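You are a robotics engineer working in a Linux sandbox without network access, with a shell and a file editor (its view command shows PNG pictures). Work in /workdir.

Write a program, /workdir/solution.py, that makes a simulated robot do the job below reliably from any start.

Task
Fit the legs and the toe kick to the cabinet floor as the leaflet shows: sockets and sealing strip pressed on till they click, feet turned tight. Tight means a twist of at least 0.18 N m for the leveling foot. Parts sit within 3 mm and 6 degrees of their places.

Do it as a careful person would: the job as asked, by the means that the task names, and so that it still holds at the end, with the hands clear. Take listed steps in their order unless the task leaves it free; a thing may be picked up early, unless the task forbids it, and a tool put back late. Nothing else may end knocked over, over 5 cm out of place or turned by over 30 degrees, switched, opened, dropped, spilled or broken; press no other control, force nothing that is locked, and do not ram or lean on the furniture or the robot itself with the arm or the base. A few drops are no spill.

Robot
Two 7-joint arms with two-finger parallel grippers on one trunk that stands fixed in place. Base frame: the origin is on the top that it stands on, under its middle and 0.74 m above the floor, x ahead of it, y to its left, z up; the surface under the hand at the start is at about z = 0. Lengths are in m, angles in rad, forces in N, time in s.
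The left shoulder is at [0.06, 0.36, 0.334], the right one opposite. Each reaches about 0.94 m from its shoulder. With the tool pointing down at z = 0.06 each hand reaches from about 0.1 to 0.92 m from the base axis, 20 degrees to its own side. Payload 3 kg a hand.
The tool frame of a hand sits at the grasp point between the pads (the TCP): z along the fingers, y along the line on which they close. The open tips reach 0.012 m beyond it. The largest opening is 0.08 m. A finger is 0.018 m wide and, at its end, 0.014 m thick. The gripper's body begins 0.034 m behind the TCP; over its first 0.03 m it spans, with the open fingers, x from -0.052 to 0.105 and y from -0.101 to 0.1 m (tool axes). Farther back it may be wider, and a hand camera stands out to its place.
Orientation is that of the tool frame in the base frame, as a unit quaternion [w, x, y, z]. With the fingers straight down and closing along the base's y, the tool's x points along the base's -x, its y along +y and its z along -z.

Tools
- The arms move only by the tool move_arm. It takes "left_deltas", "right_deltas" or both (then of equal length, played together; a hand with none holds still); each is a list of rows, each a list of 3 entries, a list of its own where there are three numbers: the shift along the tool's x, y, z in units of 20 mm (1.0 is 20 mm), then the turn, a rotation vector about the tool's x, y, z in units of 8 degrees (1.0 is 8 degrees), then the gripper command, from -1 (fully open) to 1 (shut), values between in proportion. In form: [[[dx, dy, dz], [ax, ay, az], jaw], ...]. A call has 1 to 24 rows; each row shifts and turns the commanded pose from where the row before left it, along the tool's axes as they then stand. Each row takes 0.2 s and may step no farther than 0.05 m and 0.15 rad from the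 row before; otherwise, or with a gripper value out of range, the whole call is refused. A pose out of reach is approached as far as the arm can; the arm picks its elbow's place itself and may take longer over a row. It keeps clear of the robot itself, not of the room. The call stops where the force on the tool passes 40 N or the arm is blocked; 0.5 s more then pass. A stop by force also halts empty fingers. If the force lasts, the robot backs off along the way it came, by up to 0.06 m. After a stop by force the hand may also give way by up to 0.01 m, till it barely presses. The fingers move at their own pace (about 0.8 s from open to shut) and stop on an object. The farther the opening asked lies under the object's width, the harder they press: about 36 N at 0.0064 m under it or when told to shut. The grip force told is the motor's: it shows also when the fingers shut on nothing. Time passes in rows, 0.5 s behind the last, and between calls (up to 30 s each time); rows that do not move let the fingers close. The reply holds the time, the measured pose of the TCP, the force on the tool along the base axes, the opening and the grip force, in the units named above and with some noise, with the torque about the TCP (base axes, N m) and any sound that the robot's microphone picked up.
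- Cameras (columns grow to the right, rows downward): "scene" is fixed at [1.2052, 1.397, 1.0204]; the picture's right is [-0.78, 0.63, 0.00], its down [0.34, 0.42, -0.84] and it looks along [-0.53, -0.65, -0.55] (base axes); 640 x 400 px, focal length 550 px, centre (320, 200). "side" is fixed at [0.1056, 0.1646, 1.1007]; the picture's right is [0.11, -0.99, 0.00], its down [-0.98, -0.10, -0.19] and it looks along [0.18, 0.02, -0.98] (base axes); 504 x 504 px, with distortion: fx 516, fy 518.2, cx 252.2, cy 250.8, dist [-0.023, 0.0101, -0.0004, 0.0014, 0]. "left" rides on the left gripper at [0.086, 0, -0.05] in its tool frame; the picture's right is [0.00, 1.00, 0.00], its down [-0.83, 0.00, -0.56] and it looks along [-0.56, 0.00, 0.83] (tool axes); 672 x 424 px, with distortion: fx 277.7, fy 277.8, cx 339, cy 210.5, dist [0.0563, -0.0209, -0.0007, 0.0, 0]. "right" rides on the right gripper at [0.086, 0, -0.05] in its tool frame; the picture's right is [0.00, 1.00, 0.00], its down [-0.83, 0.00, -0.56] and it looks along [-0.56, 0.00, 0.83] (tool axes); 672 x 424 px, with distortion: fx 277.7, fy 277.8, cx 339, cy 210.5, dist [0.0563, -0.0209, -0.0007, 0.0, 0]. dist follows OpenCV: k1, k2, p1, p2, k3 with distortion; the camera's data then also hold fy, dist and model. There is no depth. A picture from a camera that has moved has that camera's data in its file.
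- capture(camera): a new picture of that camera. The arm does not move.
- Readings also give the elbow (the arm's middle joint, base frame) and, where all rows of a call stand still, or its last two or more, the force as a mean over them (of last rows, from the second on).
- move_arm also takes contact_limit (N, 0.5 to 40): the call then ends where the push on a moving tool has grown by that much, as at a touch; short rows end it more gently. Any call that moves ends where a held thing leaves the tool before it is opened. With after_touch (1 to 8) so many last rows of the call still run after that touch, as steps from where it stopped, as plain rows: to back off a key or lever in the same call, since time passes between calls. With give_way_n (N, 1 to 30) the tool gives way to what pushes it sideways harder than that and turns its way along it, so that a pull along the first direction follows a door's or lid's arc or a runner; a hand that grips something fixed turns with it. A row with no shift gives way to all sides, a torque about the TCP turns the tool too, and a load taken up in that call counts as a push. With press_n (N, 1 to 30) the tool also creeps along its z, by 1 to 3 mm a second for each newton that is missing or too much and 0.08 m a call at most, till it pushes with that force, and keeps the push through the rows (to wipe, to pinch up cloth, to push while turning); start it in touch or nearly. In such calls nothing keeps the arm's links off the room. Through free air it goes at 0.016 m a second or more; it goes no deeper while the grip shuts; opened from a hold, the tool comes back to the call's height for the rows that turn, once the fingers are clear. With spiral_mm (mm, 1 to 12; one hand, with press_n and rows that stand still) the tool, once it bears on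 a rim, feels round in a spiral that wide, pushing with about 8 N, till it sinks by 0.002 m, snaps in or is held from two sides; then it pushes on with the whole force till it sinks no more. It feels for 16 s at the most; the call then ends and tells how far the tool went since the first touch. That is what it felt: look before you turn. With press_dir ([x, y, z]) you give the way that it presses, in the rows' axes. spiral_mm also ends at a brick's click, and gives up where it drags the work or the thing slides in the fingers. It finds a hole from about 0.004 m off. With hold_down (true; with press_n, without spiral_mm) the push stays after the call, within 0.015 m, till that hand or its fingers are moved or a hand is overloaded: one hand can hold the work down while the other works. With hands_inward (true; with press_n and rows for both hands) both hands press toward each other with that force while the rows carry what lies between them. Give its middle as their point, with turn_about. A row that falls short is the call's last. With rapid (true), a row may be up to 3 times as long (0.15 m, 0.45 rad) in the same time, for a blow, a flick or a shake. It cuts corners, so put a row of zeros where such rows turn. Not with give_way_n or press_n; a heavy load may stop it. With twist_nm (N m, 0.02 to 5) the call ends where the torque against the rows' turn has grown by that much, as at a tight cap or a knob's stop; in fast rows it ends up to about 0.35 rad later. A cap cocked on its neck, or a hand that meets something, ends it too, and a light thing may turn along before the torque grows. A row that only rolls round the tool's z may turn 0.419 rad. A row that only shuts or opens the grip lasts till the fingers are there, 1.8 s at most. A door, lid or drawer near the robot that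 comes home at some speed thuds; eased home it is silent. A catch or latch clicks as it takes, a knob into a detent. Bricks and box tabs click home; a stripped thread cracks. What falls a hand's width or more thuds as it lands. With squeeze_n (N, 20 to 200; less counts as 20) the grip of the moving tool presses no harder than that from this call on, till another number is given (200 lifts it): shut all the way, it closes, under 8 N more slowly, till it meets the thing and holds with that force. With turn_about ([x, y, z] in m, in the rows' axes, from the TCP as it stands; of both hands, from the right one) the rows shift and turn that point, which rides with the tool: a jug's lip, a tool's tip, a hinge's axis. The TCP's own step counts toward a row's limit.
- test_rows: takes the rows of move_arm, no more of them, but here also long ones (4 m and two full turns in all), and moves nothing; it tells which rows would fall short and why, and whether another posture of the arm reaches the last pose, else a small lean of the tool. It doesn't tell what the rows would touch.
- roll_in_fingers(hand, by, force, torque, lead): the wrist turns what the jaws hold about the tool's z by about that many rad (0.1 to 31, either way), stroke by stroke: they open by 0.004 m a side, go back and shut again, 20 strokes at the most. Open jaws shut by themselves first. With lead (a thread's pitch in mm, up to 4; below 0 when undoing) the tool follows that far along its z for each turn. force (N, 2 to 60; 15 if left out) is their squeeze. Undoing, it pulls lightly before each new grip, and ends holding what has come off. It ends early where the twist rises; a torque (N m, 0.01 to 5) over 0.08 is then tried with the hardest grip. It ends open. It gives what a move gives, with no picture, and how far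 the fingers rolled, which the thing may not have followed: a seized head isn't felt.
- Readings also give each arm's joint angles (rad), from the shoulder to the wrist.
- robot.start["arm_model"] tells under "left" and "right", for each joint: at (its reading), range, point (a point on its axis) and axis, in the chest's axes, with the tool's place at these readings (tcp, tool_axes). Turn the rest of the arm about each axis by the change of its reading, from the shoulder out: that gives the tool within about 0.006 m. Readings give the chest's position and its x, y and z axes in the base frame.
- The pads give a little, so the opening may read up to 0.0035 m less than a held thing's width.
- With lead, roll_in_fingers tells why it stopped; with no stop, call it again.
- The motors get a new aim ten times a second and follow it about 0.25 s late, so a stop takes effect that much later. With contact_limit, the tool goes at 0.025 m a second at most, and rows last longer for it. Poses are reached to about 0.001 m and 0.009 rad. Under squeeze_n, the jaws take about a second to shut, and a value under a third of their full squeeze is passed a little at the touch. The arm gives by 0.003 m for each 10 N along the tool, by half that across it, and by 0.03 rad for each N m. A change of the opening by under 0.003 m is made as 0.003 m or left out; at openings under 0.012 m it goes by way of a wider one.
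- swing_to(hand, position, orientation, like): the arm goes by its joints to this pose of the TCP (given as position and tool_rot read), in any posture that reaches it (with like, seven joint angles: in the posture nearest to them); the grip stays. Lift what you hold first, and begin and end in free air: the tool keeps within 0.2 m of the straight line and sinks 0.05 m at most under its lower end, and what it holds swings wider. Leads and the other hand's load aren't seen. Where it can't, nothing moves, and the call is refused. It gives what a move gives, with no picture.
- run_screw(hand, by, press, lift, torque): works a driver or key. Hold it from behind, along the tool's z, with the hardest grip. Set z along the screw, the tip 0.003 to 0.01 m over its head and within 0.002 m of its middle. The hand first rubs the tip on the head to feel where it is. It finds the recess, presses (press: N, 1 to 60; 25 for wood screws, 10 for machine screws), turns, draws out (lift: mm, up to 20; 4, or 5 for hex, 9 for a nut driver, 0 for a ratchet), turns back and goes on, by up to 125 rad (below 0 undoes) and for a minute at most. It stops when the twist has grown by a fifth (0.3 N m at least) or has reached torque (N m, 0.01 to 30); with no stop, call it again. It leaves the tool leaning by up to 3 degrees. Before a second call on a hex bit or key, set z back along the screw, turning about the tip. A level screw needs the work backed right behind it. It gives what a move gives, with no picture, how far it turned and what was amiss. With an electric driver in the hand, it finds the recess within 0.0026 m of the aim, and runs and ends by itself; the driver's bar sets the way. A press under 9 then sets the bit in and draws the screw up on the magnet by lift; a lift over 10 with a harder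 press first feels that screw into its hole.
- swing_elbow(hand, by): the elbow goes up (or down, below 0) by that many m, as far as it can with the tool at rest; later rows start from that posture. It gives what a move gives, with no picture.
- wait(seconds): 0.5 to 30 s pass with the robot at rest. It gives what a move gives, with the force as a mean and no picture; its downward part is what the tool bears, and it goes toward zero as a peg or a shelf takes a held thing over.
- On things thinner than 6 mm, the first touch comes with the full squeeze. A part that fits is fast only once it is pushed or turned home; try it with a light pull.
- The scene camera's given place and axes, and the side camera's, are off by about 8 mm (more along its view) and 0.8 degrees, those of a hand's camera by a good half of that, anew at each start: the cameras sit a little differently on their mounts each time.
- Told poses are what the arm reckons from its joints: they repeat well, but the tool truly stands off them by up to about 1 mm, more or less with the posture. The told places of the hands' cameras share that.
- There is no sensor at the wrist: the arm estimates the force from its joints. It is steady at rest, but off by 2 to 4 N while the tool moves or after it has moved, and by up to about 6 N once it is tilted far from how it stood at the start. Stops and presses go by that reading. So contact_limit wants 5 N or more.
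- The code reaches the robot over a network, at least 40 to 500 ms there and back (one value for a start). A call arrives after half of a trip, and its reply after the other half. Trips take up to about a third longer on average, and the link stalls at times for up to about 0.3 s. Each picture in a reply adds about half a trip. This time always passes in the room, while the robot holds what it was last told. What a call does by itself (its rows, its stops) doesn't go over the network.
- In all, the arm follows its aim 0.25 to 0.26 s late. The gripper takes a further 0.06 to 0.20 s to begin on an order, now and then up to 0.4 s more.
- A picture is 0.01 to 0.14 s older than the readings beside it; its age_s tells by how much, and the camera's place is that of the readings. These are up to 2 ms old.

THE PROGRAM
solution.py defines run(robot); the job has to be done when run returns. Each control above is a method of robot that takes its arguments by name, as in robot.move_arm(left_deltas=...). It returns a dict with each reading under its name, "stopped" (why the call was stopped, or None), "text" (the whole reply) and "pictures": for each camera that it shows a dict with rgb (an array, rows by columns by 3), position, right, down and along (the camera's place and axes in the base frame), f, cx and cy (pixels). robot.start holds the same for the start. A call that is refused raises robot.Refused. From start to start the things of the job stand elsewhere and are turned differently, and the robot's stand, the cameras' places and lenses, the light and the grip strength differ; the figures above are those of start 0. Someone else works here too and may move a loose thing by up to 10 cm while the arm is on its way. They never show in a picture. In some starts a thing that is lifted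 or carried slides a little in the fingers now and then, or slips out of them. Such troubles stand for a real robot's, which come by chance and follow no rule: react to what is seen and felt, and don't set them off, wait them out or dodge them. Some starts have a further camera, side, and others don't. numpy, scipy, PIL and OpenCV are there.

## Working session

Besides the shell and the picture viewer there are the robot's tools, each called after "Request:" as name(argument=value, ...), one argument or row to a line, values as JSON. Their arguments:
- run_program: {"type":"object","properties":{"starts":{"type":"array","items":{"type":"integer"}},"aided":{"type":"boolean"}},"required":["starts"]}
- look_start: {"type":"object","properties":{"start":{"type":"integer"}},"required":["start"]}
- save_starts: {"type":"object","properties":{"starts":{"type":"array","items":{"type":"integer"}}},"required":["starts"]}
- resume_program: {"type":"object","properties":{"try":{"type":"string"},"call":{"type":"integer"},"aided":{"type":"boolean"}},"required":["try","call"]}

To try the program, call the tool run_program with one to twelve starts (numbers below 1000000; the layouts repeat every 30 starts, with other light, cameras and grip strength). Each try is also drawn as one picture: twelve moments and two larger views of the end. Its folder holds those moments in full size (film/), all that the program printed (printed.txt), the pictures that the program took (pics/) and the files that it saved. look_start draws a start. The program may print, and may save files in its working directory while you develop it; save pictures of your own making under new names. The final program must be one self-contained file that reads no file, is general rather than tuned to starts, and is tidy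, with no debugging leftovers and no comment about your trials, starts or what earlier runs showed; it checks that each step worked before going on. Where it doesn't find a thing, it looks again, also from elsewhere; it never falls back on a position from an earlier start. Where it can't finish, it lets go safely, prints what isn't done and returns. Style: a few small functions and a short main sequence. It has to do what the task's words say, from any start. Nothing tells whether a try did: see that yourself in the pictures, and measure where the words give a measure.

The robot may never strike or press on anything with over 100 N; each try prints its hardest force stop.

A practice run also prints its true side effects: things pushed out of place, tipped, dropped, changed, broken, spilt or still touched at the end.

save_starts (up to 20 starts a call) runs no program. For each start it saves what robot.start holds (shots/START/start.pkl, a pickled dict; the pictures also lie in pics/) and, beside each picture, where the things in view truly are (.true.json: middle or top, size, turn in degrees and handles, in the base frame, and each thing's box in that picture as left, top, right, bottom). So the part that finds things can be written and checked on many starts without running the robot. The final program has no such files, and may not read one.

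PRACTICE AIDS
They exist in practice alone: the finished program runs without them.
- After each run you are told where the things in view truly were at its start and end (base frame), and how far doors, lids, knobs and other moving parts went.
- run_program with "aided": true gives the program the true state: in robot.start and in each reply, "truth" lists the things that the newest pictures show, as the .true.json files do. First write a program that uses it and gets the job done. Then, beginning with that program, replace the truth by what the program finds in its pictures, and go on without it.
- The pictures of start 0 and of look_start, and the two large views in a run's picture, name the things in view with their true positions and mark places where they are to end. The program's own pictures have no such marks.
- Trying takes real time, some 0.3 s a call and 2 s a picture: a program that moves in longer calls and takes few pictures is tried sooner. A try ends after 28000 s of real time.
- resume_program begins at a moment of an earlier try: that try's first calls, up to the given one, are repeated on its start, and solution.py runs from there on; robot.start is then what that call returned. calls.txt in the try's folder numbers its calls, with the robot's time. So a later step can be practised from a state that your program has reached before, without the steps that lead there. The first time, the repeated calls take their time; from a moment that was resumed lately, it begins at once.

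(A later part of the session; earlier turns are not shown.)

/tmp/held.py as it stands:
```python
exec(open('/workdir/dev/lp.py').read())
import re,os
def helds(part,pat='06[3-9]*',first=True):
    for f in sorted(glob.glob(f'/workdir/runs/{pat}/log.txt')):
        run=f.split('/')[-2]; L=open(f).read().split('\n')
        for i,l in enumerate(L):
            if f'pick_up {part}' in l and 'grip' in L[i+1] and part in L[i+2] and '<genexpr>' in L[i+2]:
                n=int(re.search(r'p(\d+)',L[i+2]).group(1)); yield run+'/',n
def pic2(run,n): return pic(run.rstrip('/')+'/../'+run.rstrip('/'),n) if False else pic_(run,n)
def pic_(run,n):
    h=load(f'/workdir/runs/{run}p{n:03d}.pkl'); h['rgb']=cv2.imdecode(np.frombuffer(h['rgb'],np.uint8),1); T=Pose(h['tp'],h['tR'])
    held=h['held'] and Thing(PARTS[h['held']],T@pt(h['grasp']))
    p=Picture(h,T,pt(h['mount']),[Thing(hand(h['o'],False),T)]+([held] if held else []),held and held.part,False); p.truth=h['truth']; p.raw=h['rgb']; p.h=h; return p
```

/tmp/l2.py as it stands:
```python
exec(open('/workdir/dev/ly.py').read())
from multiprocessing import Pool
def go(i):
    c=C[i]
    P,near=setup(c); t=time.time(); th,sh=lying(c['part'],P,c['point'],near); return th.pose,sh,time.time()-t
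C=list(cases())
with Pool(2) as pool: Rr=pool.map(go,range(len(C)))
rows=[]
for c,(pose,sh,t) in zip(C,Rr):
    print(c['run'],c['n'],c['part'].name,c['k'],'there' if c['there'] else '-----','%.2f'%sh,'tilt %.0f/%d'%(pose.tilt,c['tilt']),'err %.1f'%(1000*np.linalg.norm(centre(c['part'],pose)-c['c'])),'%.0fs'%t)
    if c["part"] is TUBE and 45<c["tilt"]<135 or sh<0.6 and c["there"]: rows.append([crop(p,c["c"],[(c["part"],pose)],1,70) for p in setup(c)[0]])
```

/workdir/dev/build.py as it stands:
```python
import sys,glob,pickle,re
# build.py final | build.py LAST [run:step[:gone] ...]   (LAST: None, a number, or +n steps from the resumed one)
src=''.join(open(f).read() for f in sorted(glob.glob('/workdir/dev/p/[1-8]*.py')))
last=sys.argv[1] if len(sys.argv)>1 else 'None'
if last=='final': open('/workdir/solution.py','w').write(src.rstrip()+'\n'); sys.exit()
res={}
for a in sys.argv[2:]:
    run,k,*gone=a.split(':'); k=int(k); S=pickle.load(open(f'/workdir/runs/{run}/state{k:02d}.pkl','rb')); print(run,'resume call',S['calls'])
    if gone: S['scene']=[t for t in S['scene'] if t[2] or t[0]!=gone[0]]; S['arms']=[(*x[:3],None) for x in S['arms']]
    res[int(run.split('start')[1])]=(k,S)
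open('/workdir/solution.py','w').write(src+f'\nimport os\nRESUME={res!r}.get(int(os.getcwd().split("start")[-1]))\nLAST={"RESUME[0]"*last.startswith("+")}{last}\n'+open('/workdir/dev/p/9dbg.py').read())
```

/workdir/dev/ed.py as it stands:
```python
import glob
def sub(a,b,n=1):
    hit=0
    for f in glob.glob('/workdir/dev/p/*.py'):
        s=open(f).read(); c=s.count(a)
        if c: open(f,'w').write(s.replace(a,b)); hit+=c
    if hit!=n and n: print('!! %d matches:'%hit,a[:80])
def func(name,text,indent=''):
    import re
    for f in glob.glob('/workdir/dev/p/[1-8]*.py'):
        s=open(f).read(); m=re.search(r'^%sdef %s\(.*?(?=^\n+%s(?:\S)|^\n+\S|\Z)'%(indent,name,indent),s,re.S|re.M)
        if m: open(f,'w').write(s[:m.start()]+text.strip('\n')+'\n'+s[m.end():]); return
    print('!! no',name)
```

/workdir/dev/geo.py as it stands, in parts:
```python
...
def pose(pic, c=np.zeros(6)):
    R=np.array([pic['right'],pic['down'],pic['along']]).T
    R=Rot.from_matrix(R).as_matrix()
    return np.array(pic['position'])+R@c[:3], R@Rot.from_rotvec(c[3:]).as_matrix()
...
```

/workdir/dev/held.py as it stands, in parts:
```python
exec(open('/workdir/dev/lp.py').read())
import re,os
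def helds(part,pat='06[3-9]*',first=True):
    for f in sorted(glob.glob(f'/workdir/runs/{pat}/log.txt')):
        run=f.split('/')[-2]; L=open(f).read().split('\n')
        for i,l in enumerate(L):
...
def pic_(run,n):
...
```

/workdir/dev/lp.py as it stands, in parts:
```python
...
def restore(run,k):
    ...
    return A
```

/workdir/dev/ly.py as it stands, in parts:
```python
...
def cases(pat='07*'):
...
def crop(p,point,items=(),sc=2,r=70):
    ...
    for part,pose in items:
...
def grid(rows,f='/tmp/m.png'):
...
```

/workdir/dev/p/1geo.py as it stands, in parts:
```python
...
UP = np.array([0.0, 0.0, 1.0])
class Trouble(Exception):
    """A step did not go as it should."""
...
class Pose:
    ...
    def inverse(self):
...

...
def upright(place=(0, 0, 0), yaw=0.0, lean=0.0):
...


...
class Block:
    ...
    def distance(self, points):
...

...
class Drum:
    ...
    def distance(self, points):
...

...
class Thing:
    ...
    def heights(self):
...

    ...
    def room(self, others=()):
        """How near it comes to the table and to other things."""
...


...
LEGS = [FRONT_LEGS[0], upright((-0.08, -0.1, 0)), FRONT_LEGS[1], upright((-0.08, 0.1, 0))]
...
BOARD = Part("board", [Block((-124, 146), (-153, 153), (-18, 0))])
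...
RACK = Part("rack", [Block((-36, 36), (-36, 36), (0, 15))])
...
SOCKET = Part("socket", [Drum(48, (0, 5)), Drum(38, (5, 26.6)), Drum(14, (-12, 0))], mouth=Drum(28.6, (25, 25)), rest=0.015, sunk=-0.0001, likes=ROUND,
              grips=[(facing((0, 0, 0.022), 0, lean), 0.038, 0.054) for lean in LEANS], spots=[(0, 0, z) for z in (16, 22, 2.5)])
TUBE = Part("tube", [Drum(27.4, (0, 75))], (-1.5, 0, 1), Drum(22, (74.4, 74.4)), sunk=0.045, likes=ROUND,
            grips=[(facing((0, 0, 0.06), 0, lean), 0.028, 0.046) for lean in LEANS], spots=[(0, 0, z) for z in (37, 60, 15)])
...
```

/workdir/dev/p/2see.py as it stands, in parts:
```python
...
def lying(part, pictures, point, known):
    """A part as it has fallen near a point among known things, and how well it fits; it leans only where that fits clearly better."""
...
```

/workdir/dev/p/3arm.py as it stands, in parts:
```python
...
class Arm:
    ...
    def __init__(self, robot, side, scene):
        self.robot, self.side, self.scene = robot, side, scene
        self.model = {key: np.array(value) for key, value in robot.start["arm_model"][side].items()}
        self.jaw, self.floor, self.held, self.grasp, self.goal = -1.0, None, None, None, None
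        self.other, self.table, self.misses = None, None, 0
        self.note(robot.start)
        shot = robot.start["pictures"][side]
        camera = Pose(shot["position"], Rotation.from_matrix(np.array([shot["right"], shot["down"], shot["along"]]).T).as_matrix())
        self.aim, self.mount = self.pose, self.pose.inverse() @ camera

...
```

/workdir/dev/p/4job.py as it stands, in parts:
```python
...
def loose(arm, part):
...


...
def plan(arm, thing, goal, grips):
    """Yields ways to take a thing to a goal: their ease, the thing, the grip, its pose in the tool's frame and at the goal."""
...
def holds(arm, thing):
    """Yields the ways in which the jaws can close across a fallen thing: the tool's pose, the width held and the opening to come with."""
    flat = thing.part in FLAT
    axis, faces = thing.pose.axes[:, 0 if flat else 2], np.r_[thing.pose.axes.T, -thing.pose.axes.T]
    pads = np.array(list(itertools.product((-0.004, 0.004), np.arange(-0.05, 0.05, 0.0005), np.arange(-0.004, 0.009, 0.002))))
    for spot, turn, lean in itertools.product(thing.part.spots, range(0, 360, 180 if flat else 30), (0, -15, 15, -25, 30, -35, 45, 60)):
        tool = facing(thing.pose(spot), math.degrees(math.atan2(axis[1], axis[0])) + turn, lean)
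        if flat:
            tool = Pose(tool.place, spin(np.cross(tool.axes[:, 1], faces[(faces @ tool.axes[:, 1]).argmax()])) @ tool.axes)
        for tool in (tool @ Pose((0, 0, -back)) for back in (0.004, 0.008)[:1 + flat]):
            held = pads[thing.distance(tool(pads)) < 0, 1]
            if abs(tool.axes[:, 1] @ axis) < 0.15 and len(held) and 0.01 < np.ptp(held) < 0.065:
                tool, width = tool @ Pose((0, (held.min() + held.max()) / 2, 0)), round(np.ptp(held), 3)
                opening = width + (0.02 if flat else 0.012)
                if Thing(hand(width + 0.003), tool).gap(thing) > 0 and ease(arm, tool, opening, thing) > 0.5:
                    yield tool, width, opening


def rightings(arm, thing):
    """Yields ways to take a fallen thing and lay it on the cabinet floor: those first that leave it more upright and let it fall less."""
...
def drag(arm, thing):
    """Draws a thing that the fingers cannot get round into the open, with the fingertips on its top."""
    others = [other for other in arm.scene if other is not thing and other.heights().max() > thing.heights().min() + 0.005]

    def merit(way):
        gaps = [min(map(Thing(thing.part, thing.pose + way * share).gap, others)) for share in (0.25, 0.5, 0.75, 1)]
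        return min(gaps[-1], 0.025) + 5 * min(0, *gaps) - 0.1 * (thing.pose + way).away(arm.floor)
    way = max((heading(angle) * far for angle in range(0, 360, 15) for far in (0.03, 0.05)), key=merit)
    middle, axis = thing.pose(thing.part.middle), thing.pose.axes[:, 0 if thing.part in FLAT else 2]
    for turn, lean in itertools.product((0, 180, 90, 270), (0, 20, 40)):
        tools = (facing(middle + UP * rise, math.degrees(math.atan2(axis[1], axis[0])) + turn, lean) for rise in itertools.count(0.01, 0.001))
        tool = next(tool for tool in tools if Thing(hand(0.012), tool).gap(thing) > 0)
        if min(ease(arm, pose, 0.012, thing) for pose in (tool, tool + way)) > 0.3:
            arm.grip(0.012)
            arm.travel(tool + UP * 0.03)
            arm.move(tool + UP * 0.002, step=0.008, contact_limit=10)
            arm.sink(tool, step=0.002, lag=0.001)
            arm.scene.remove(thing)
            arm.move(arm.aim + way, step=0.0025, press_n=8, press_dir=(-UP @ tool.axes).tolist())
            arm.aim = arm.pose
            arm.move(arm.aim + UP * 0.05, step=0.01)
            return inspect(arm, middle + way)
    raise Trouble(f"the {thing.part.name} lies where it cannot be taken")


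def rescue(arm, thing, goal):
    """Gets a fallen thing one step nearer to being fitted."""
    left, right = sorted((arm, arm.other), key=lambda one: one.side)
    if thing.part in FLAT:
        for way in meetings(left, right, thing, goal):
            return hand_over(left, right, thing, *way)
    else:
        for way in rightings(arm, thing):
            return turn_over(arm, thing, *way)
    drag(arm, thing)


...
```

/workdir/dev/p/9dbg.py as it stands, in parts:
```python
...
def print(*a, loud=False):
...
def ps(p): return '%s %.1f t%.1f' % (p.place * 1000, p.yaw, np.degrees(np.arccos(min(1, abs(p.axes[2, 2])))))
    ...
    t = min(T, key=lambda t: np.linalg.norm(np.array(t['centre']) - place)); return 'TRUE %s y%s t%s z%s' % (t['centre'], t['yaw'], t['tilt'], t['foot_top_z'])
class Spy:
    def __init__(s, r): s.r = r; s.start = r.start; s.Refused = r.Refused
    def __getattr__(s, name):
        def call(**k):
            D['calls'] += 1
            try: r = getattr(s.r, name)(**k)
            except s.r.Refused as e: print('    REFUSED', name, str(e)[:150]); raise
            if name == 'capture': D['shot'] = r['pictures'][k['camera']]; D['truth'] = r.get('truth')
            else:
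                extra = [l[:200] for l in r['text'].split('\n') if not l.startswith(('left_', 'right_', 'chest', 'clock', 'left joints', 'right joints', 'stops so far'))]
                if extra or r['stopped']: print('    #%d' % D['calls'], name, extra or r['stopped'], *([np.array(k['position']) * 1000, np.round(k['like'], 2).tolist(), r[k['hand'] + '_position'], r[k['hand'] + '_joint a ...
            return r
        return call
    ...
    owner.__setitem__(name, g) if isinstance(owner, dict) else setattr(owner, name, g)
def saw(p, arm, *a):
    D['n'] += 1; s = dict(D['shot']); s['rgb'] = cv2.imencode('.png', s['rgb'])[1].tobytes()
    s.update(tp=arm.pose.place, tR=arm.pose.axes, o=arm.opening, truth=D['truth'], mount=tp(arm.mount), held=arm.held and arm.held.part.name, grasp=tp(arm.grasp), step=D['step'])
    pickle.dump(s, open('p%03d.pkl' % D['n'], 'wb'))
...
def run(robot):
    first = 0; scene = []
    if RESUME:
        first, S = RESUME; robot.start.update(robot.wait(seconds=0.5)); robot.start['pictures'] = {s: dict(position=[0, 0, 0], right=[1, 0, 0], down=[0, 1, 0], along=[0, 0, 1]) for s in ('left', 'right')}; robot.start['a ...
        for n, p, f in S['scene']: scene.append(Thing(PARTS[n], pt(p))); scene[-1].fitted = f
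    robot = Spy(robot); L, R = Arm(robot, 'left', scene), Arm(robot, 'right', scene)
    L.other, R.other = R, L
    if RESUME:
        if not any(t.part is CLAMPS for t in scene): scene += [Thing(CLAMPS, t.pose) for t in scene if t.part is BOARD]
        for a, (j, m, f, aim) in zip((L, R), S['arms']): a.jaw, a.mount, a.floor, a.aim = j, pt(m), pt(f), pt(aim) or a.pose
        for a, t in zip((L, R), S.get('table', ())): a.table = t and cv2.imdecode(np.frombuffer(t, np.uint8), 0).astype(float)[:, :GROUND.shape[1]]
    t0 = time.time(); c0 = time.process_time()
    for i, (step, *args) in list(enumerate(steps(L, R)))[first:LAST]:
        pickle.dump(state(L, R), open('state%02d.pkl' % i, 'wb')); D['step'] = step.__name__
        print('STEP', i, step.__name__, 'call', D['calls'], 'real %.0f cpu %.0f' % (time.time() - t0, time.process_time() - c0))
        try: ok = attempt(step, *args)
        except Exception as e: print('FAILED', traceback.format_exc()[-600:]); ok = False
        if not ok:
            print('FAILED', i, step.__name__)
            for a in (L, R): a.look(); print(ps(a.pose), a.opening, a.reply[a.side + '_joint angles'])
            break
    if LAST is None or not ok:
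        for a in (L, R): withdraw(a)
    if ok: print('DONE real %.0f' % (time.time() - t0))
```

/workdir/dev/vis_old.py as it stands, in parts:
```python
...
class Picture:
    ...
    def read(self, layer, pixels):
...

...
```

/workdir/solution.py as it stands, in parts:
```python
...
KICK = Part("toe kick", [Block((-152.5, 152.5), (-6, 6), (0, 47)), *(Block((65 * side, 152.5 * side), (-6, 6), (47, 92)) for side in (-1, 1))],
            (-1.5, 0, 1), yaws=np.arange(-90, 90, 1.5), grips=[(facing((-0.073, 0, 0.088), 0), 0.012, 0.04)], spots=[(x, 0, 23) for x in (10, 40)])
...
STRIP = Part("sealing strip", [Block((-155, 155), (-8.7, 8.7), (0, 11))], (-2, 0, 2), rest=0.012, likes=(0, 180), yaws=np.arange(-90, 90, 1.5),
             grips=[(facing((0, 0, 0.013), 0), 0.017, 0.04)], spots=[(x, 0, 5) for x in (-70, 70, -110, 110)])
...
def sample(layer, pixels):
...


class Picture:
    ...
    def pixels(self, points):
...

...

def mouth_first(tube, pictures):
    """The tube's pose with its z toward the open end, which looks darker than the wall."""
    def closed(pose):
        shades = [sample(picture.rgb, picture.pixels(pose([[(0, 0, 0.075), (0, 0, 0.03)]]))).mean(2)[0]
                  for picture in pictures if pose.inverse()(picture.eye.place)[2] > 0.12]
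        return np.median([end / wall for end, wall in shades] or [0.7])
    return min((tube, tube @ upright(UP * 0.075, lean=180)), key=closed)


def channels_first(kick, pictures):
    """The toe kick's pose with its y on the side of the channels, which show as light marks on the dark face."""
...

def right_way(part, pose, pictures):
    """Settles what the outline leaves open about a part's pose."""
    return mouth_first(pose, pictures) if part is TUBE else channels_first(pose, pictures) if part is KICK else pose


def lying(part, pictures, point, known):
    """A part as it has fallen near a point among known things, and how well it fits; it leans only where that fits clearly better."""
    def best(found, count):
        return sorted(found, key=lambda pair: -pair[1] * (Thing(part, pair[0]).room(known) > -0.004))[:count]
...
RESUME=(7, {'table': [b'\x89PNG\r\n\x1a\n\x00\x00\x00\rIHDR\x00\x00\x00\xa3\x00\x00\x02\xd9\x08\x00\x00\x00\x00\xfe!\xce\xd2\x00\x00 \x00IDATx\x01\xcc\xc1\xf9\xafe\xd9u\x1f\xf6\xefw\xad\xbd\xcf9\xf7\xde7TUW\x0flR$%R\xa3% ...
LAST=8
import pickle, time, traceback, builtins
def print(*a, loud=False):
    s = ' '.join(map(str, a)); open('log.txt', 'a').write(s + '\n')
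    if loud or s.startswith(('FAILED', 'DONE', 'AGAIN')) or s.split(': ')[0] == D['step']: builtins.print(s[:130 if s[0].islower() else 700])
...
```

```bash
cd /workdir/runs; cut -c1-170 074_start10/log.txt | grep -v "^    \(clip\|grille\|{\)" | head -40; grep -c drag 074_start10/log.txt; echo; cut -c1-170 075_start17/log.txt | grep -v "^    \(clip\|grille\|{\)" | head -30
```

```text
STEP 6 fit_tube call 181 real 0 cpu 0
   p47 strays [[546.0, 204.0], [290.0, -228.0], [302.0, -68.0], [422.0, 272.0]]
   p53 lying tube 6 views at [546. 204.  25.] 0.67 [558.8 248.9  14. ] axis [-1.4 -9.9 -0. ] tilt 90 TRUE [0.555, 0.212, 0.014] y173.0 t90 z[-0.005, 0.033]
   drag cpu 42
    sink -0.3 off [ 0.2 -0.1 -0.3] f [0.6 0.2 3.4]
   p59 lying tube 6 views at [527.6 196.7  14. ] 0.64 [546.4 234.6  13.2] axis [-1.5 -9.9  0. ] tilt 90 TRUE [0.541, 0.198, 0.014] y-7.0 t90 z[-0.003, 0.03]
   drag cpu 57
    sink 0.5 off [ 0.6 -0.1  0.5] f [0.8 0.9 3.8]
   p65 lying tube 6 views at [525.6 171.6  13.2] 0.74 [532.3 209.4  13.5] axis [-1.2 -9.9  0.1] tilt 89 TRUE [0.529, 0.172, 0.014] y-6.0 t90 z[-0.003, 0.03]
   drag cpu 74
    sink -0.2 off [ 0.3  0.  -0.2] f [0.3 0.  2.7]
   p71 lying tube 6 views at [528.  202.2  13.9] 0.67 [533.6 238.9  14.6] axis [-1.2 -9.9  0. ] tilt 90 TRUE [0.53, 0.202, 0.014] y-6.0 t90 z[-0.003, 0.03]
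   drag cpu 90
    sink -1.0 off [ 0.9  0.3 -1. ] f [-0.5  1.5  7.6]
   p77 lying tube 6 views at [529.1 231.6  14.6] 0.69 [533.8 268.1  14.6] axis [-1.2 -9.9  0. ] tilt 90 TRUE [0.53, 0.231, 0.014] y-6.0 t90 z[-0.003, 0.03]
   drag cpu 107
    sink -0.9 off [ 0.2  0.1 -0.9] f [ 1.1 -0.4  1. ]
   p83 lying tube 6 views at [529.4 200.8  14.6] 0.58 [535.  237.7  14.5] axis [-1.1 -9.9 -0. ] tilt 90 TRUE [0.531, 0.2, 0.014] y-6.0 t90 z[-0.003, 0.03]
   drag cpu 125
    sink -1.0 off [-0.4  0.2 -1. ] f [ 1.  -0.6  2.5]
   p89 lying tube 6 views at [530.7 250.4  14.5] 0.71 [536.4 287.4  14.4] axis [-1.1 -9.9  0. ] tilt 90 TRUE [0.533, 0.25, 0.014] y-7.0 t90 z[-0.003, 0.03]
   drag cpu 141
    sink -0.9 off [ 0.2 -0.3 -0.9] f [0.7 0.2 1.5]
   p95 lying tube 6 views at [532.1 280.2  14.4] 0.74 [537.4 316.6  14. ] axis [-1.3 -9.9  0. ] tilt 90 TRUE [0.533, 0.279, 0.014] y-7.0 t90 z[-0.003, 0.03]
fit_tube: no tube lies where it can be taken
   drag cpu 159
    sink -0.4 off [ 0.3 -0.2 -0.4] f [0.9 0.1 2.1]
   p101 lying tube 6 views at [532.4 249.4  14. ] 0.73 [538.3 287.3  14.5] axis [-1.2 -9.9  0. ] tilt 90 TRUE [0.534, 0.25, 0.014] y-7.0 t90 z[-0.003, 0.03]
   drag cpu 176
    sink -1.0 off [ 0.9 -0.3 -1. ] f [ 0.3 -0.3  7.6]
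   p107 lying tube 6 views at [533.9 300.1  14.5] 0.76 [540.2 336.8  14.1] axis [-1.3 -9.9  0.1] tilt 90 TRUE [0.536, 0.3, 0.014] y-7.0 t90 z[-0.003, 0.03]
   drag cpu 193
    sink -0.6 off [ 0.1 -0.3 -0.6] f [ 0.4 -0.6  0.9]
   p113 lying tube 6 views at [535.5 329.6  14.4] 0.64 [542.4 366.1  13.6] axis [-1.3 -9.9  0. ] tilt 90 TRUE [0.538, 0.329, 0.014] y-7.0 t90 z[-0.003, 0.03]
   drag cpu 211
    sink -0.3 off [ 0.1 -0.4 -0.3] f [ 0.3 -0.1  3.9]
   p119 lying tube 6 views at [529.8 299.9  13.7] 0.72 [536.6 337.   13.8] axis [-1.3 -9.9  0. ] tilt 90 TRUE [0.532, 0.3, 0.014] y-7.0 t90 z[-0.003, 0.03]
   drag cpu 228
    sink -0.5 off [ 0.4  0.  -0.5] f [-0.3 -1.1  3.6]
   p125 lying tube 6 views at [531.8 269.9  13.8] 0.68 [536.9 309.8  14.2] axis [-1.2 -9.9  0. ] tilt 90 TRUE [0.533, 0.272, 0.014] y-7.0 t90 z[-0.003, 0.03]
56

STEP 7 fit_tube call 186 real 0 cpu 0
    #187 move_arm ['heard: thud']
   p44 strays [[118.0, 216.0], [482.0, -192.0], [266.0, -140.0], [414.0, 116.0]]
    REFUSED swing_to it found no way there; nothing moved
    #204 move_arm ["left hand out of reach, approached as far as the arm can: row 12 (row 12: the arm would meet the robot's body; short by 0.028 m and 0.087 rad)"]
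   p46 lying tube 2 views at [118. 216.  25.] 0.72 [101.6 233.7  13.7] axis [ 6.3 -7.8 -0. ] tilt 90 TRUE [0.125, 0.205, 0.014] y-141.0 t90 z[-0.005, 0.033]
   turn_over cpu 37
   pick FALLEN [141.1 184.9  16.5] -51.0 t45.0 w 0.027 ease 0.91 to 39 ease -0.21
   p47 take tube 0.65 d [ 0.1 -0.2  0. ] [0. 0. 0.] -> [101.7 233.6  13.7] 174.0 t90.0 TRUE [0.125, 0.205, 0.014] y-141.0 t90 z[-0.005, 0.033]
    grip 26.9 31.9
    REFUSED swing_to it found no way there; nothing moved
   p51 lying tube 4 views at [343.3 194.9  30. ] 0.89 [341.3 193.1  92.7] axis [  0.   0. -10.] tilt 180 TRUE [0.341, 0.193, 0.056] y87.0 t180 z[0.018, 0.093]
   turn_over cpu 53
   pick FALLEN [344.6 194.   57.7] 15.2 t60.0 w 0.027 ease 0.60 to 105 ease -0.05
   p52 take tube 0.93 d [-0.1  0.3  0. ] [0. 0. 0.] -> [341.2 193.4  92.7] -74.8 t0.0 TRUE [0.341, 0.193, 0.056] y87.0 t180 z[0.018, 0.093]
    grip 26.9 32.2
   p56 lying tube 4 views at [343.3 194.9  30. ] 0.73 [379.4 202.1  32.1] axis [-8.7 -4.9  0. ] tilt 90 TRUE [0.347, 0.185, 0.032] y-60.0 t90 z[0.013, 0.051]
   turn_over cpu 64
   pick FALLEN [324.8 171.2  34.9] -150.5 t45.0 w 0.027 ease 1.01 to -61 ease -0.19
   p57 take tube 0.69 d [ 0.1 -0.4  0. ] [0. 0. 0.] -> [379.6 201.8  32.1] -105.5 t90.0 TRUE [0.347, 0.185, 0.032] y-60.0 t90 z[0.013, 0.051]
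    grip 27.3 32.0
    REFUSED swing_to it found no way there; nothing moved
   p61 lying tube 4 views at [343.3 194.9  30. ] 0.88 [340.9 193.6  18.2] axis [ 0.  0. 10.] tilt 0 TRUE [0.34, 0.194, 0.056] y-84.0 t0 z[0.018, 0.093]
   pick FALLEN [340.9 193.6  78.2] 104.8 t0.0 w 0.028 ease 1.02 to 127 ease 1.04
   p62 take tube 0.97 d [-0.7 -0.1  0. ] [0. 0. 0.] -> [340.2 193.5  18.2] -165.2 t0.0 TRUE [0.34, 0.194, 0.056] y-84.0 t0 z[0.018, 0.093]
    grip 27.3 31.8
   p63 held tube 1.00 d [-0.1 -0.1  1.3] [ 0. -0. -0.] -> [241.9 122.   80.9] 127.7 t0.1 TRUE [0.242, 0.123, 0.117] y-62.0 t0 z[0.079, 0.154]
   p63 offer socket 0.98 d [-1.1  0.7  0. ] [0. 0. 0.] -> [262.4  95.1  18. ] -0.2 t0.0 TRUE [0.263, 0.095, 0.027] y-82.0 t1 z[0.007, 0.046]
    sink -5.9 off [ 0.1 -0.3 -5.9] f [-2.  -0.9  1.4]
    sink 1.9 off [ 0.8 -1.3  1.9] f [-4.4  1.1 23.8]
```

```bash
cd /workdir/dev; cat > /tmp/e6.py <<'E'
exec(open('/workdir/dev/ed.py').read())
sub('''            if abs(tool.axes[:, 1] @ axis) < 0.15 and len(held) and 0.01 < np.ptp(held) < 0.065:
                tool, width = tool @ Pose((0, (held.min() + held.max()) / 2, 0)), round(np.ptp(held), 3)
                opening = width + (0.02 if flat else 0.012)
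''','''            along = abs(tool.axes[:, 1] @ axis)
            if (along < 0.15 or along > 0.998 and thing.part is TUBE) and len(held) and 0.01 < np.ptp(held) < 0.076:
                tool, width = tool @ Pose((0, (held.min() + held.max()) / 2, 0)), round(np.ptp(held), 3)
                opening = min(0.08, width + (0.02 if flat else 0.012))
''')
sub("self.other, self.table, self.misses = None, None, 0","self.other, self.table, self.misses, self.rescues = None, None, 0, 0")
sub('''    left, right = sorted((arm, arm.other), key=lambda one: one.side)
''','''    left, right = sorted((arm, arm.other), key=lambda one: one.side)
    arm.rescues += 1
    if arm.rescues > 12:
        raise Trouble(f"the {thing.part.name} does not come upright")
''')
sub("def saw(p, arm, *a):\n","T0 = time.time(); CAP = 900 if RESUME else 3300\ndef saw(p, arm, *a):\n    if time.time() - T0 > CAP: print('FAILED time is up'); raise Up()\n")
sub("class Spy:","class Up(BaseException): pass\nclass Spy:")
sub("        except Exception as e: print('FAILED', traceback","        except Up: return\n        except Exception as e: print('FAILED', traceback")
E
python3 /tmp/e6.py; cat > /tmp/mc.py <<'E'
exec(open('/workdir/dev/lp.py').read())
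from multiprocessing import Pool
import random
class Stop(Exception): pass
def case(i):
    rnd=random.Random(i); part,k=rnd.choice([(TUBE,6),(TUBE,8),(SOCKET,2),(SOCKET,4)]); run=rnd.choice(['071_start1/','071_start3/','071_start13/','071_start19/','071_start6/'])
    L,R=restore(run,k); L.opening=0.08; L.scene.remove(max(loose(L,part),key=lambda t:t.pose.place[0]))
    while True:
        tilt=90 if part is TUBE else rnd.choice([33,57,102,102,180]); xy=(rnd.uniform(0.17,0.58),rnd.uniform(0.12,0.64))
        p=upright((*xy,0),rnd.uniform(0,360),tilt)@Pose(-part.middle); top=max([0]+[t.heights().max() for t in L.scene if t.part in (BOARD,RACK) and t.distance(np.array([*xy,0.01]))<-0.004])
        th=Thing(part,p+UP*(top+0.0003-Thing(part,p).room()),fallen=True)
        if th.room(L.scene)>0: break
    if rnd.random()<0.5 and part is TUBE:
        d=np.cross(UP,th.pose.axes[:,2])*0.002
        for _ in range(30):
            if Thing(part,th.pose+d).room(L.scene)>0 and (th.pose+d)(part.middle)[1]<0.65: th.pose=th.pose+d
    L.scene.append(th); goal=L.floor@LEGS[k%4 if part is TUBE else k-2]+UP*0.005*(part is TUBE); out=[]; t0=time.time(); c=th.pose(part.middle)*1000
    for _ in range(4):
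        if [o for o in plan(L,th,goal,part.grips) if o[0]>-0.01]: out.append('plan'); break
        r=next(rightings(L,th),None)
        if r: out.append('right w%.0f ->%.0f'%(r[0][1]*1000,(r[1]@r[0][0].inverse()@th.pose).tilt)); break
        L.grip=L.travel=L.sink=lambda *a,**k:None; L.aim=Pose((0,0,0)); ways=[]
        L.move=lambda pose,**k: ways.append(pose.place) if 'press_n' in k else None
        globals()['inspect']=lambda *a:None
        try: drag(L,th)
        except Trouble: out.append('STUCK'); break
        th.pose=th.pose+ways[0]; L.scene.append(th); out.append('drag')
    else: out.append('LOOP')
    return i,part.name,tilt,np.round(c).tolist(),round(math.degrees(math.atan2(th.pose.axes[1,2],th.pose.axes[0,2]))),out,round(time.time()-t0)
with Pool(2) as P:
    for r in P.imap(case,range(int(sys.argv[1]),int(sys.argv[2]))): print(*r,flush=True)
E
timeout 300 python3 /tmp/mc.py 0 100 > /tmp/mc.out; wc -l /tmp/mc.out; grep -E "drag|STUCK|w7|w6" /tmp/mc.out
```

```text
100 /tmp/mc.out
1 tube 90 [505.0, 517.0, 14.0] 92 ['right w75 ->90'] 1
2 tube 90 [205.0, 554.0, 14.0] -95 ['STUCK'] 2
11 socket 102 [355.0, 565.0, 38.0] 68 ['drag', 'right w37 ->7'] 2
15 tube 90 [186.0, 441.0, 29.0] 132 ['STUCK'] 4
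19 tube 90 [179.0, 441.0, 14.0] -44 ['STUCK'] 4
25 socket 102 [184.0, 414.0, 23.0] 35 ['STUCK'] 3
30 socket 102 [173.0, 392.0, 23.0] -24 ['STUCK'] 3
32 tube 90 [171.0, 488.0, 29.0] 86 ['STUCK'] 4
35 socket 180 [195.0, 393.0, 20.0] -49 ['STUCK'] 7
38 socket 33 [197.0, 483.0, 20.0] 135 ['STUCK'] 3
42 tube 90 [448.0, 269.0, 32.0] 50 ['right w75 ->90'] 1
46 tube 90 [186.0, 425.0, 14.0] -40 ['STUCK'] 4
56 tube 90 [552.0, 488.0, 14.0] 34 ['right w75 ->90'] 1
62 tube 90 [240.0, 184.0, 32.0] 170 ['right w75 ->90'] 2
81 socket 57 [355.0, 517.0, 39.0] -142 ['drag', 'right w37 ->12'] 3
86 tube 90 [199.0, 381.0, 14.0] -133 ['STUCK'] 3
87 tube 90 [529.0, 543.0, 14.0] 37 ['STUCK'] 1
89 tube 90 [256.0, 481.0, 29.0] 120 ['STUCK'] 3
90 tube 90 [533.0, 539.0, 14.0] -153 ['drag', 'STUCK'] 3
91 tube 90 [241.0, 476.0, 29.0] 58 ['STUCK'] 3
93 socket 102 [532.0, 168.0, 23.0] 53 ['drag', 'drag', 'drag', 'drag', 'LOOP'] 4
96 socket 102 [549.0, 170.0, 23.0] 123 ['drag', 'drag', 'drag', 'drag', 'LOOP'] 5
```

```bash
cd /workdir/dev; cat > /tmp/e7.py <<'E'
exec(open('/workdir/dev/ed.py').read())
sub("itertools.product((0, 180, 90, 270), (0, 20, 40)):","itertools.product((0, 180, 90, 270, 45, 135, 225, 315), (0, 20, 40, 60, -30)):")
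E
python3 /tmp/e7.py; sed -i 's/range(int(sys.argv\[1\]),int(sys.argv\[2\]))/eval(sys.argv[1])/' /tmp/mc.py; timeout 300 python3 /tmp/mc.py "[2,15,19,25,30,32,35,38,46,86,87,89,90,91]"
```

```text
2 tube 90 [205.0, 554.0, 14.0] -95 ['drag', 'STUCK'] 8
15 tube 90 [186.0, 441.0, 29.0] 132 ['STUCK'] 6
19 tube 90 [179.0, 441.0, 14.0] -44 ['STUCK'] 6
25 socket 102 [184.0, 414.0, 23.0] 35 ['drag', 'drag', 'drag', 'drag', 'LOOP'] 19
30 socket 102 [173.0, 392.0, 23.0] -24 ['drag', 'drag', 'drag', 'right w37 ->12'] 7
32 tube 90 [171.0, 488.0, 29.0] 86 ['drag', 'drag', 'drag', 'drag', 'LOOP'] 20
35 socket 180 [195.0, 393.0, 20.0] -49 ['drag', 'drag', 'right w47 ->90'] 19
38 socket 33 [197.0, 483.0, 20.0] 135 ['STUCK'] 6
46 tube 90 [186.0, 425.0, 14.0] -40 ['STUCK'] 6
86 tube 90 [199.0, 381.0, 14.0] -133 ['STUCK'] 6
87 tube 90 [529.0, 543.0, 14.0] 37 ['drag', 'STUCK'] 4
89 tube 90 [256.0, 481.0, 29.0] 120 ['drag', 'right w27 ->75'] 5
90 tube 90 [533.0, 539.0, 14.0] -153 ['drag', 'drag', 'drag', 'drag', 'LOOP'] 6
91 tube 90 [241.0, 476.0, 29.0] 58 ['drag', 'right w27 ->15'] 7
```

```bash
cd /workdir/dev; grep -a "sealing strip" ../runs/071_start1/log.txt | cut -c1-150 | head -8; cat > /tmp/g.py <<'E'
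exec(open('/workdir/dev/ly.py').read())
run='071_start1/'; ims=[]
for n in (8,9,10):
    p=pic_(run,n); ims.append([crop(p,np.array(q),(),4,45) for q in ((0.235,-0.215,0.017),(0.525,-0.215,0.017),(0.28,-0.15,0.05),(0.48,-0.15,0.05))])
grid(ims)
E
python3 /tmp/g.py
```

```text
   p10 survey sealing strip 0.96 d [-0.1 -0.2 -0.9] [0. 0. 0.] -> [ 380.1 -215.    11.1] -0.0 t0.0 
    sealing strip [ 380.1 -214.9   12. ] -0.0 t0.0 
    {'foot': 4, 'toe kick': 1, 'sealing strip': 1}
   p76 pick_up sealing strip 0.98 d [ 1.2 -0.1  0. ] [0. 0. 0.] -> [ 381.3 -215.    12. ] 0.0 t0.0 
   p77 held sealing strip 0.94 d [ 0.1  0.  -1.7] [ 0. -0.  0.] -> [466.7 196.9 145.4] 90.0 t0.3 
```

View /tmp/m.png

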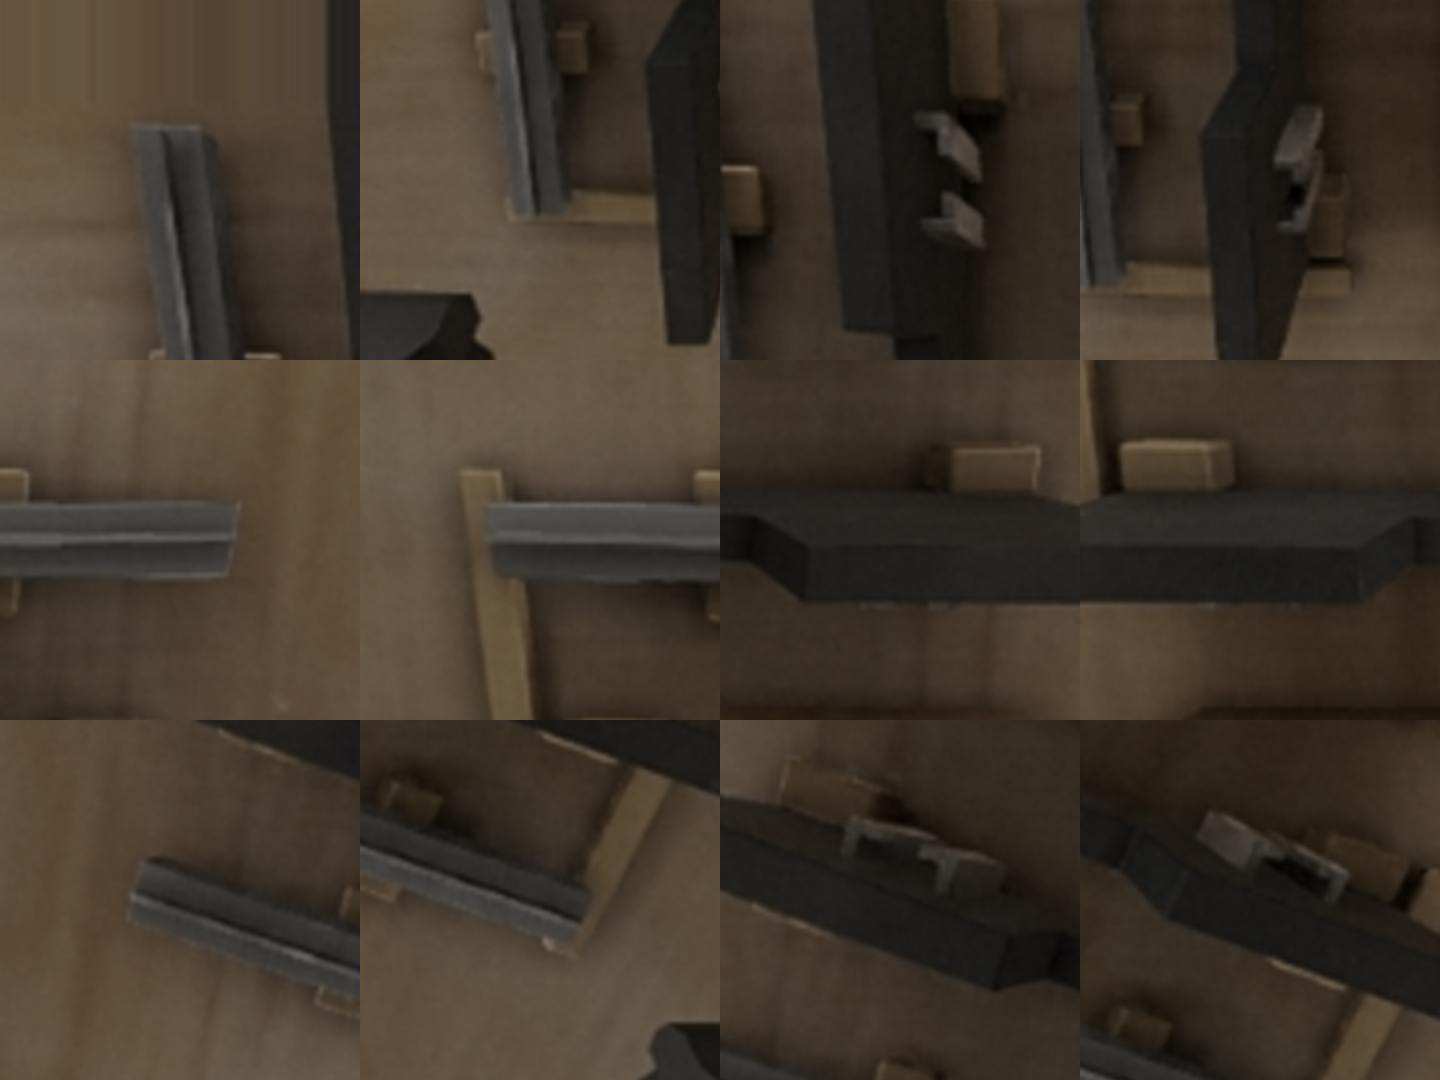

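```bash
cd /workdir/dev; cat > /tmp/e8.py <<'E'
exec(open('/workdir/dev/ed.py').read())
func('mouth_first','''
def mouth_first(pose, pictures, mouth, wall, height):
    """Of a pose and its reverse, the one in which the opening looks darker than the wall; all three are heights on the part."""
    def closed(pose):
        shades = [sample(picture.rgb, picture.pixels(pose([[UP * mouth, UP * wall]]))).mean(2)[0] for picture in pictures
                  if (pose.inverse()(picture.eye.place)[2] - mouth) * np.sign(mouth - wall) > 0.045]
        return np.median([inner / outer for inner, outer in shades] or [0.7])
    return min((pose, pose @ upright(UP * height, lean=180)), key=closed)
''')
func('right_way','''
def right_way(part, pose, pictures):
    """Settles what the outline leaves open about a part's pose."""
    if part is KICK:
        return channels_first(pose, pictures)
    mouths = {TUBE: (0.075, 0.03, 0.075), STRIP: (0, 0.011, 0.011)}
    return mouth_first(pose, pictures, *mouths[part]) if part in mouths else pose
''')
sub("CAP = 900 if RESUME else 3300","CAP = 900 if RESUME else 3500")
E
python3 /tmp/e8.py; python3 build.py None; cat >> ../solution.py <<'E'

SEED=2; LIMIT=3600; LIFT=0.0
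KINDS={0:('toe kick',0),2:('toe kick',0),7:('toe kick',0),8:('toe kick',0),9:('sealing strip',0),11:('sealing strip',0),12:('sealing strip',0),14:('sealing strip',0),15:('grille',0),18:('grille',0),33:('grille',0),44:('tube',1)}
E
cat exp1.py >> ../solution.py; cd ..; python3 -m py_compile solution.py; cd dev; cat > /tmp/l4.py <<'E'
exec(open('/tmp/l2.py').read().replace("C=list(cases())","C=[c for c in cases('07[135]*') if c['there'] and c['part'] is TUBE][:6]"))
E
timeout 100 python3 /tmp/l4.py
```

```text
071_start10 54 tube 6 there 0.80 tilt 89/90 err 1.2 9s
071_start13 56 tube 4 there 0.71 tilt 90/90 err 1.2 11s
071_start13 68 tube 4 there 0.84 tilt 0/0 err 0.9 8s
071_start13 81 tube 5 there 0.66 tilt 90/90 err 0.9 10s
071_start13 86 tube 4 there 0.86 tilt 0/0 err 0.9 8s
071_start17 48 tube 3 there 0.42 tilt 94/90 err 17.8 8s
```

```bash
cd /workdir/dev; cat > /tmp/g.py <<'E'
exec(open('/workdir/dev/ly.py').read())
P=[pic_('071_start1/',n) for n in (8,9,10)]
for p in P: p.layers=[p.hues,p.rgb]
part,q={'s':(STRIP,(0.3,-0.215,0.025)),'k':(KICK,(0.45,-0.15,0.025))}[sys.argv[1]]
t=time.time(); th,sh=lying(part,P,np.array(q),[]); print(part.name,ps(th.pose),th.pose.tilt,sh,time.time()-t)
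E
timeout 300 python3 /tmp/g.py s & timeout 300 python3 /tmp/g.py k; wait
```

```text
sealing strip [ 379.63 -215.21   11.08] -0.0 t0.0 0.0 0.8888888888888888 14.205877542495728
toe kick [ 380.06 -149.83   -0.94] 0.0 t0.0 0.0 0.9177964434622405 29.009208917617798
```

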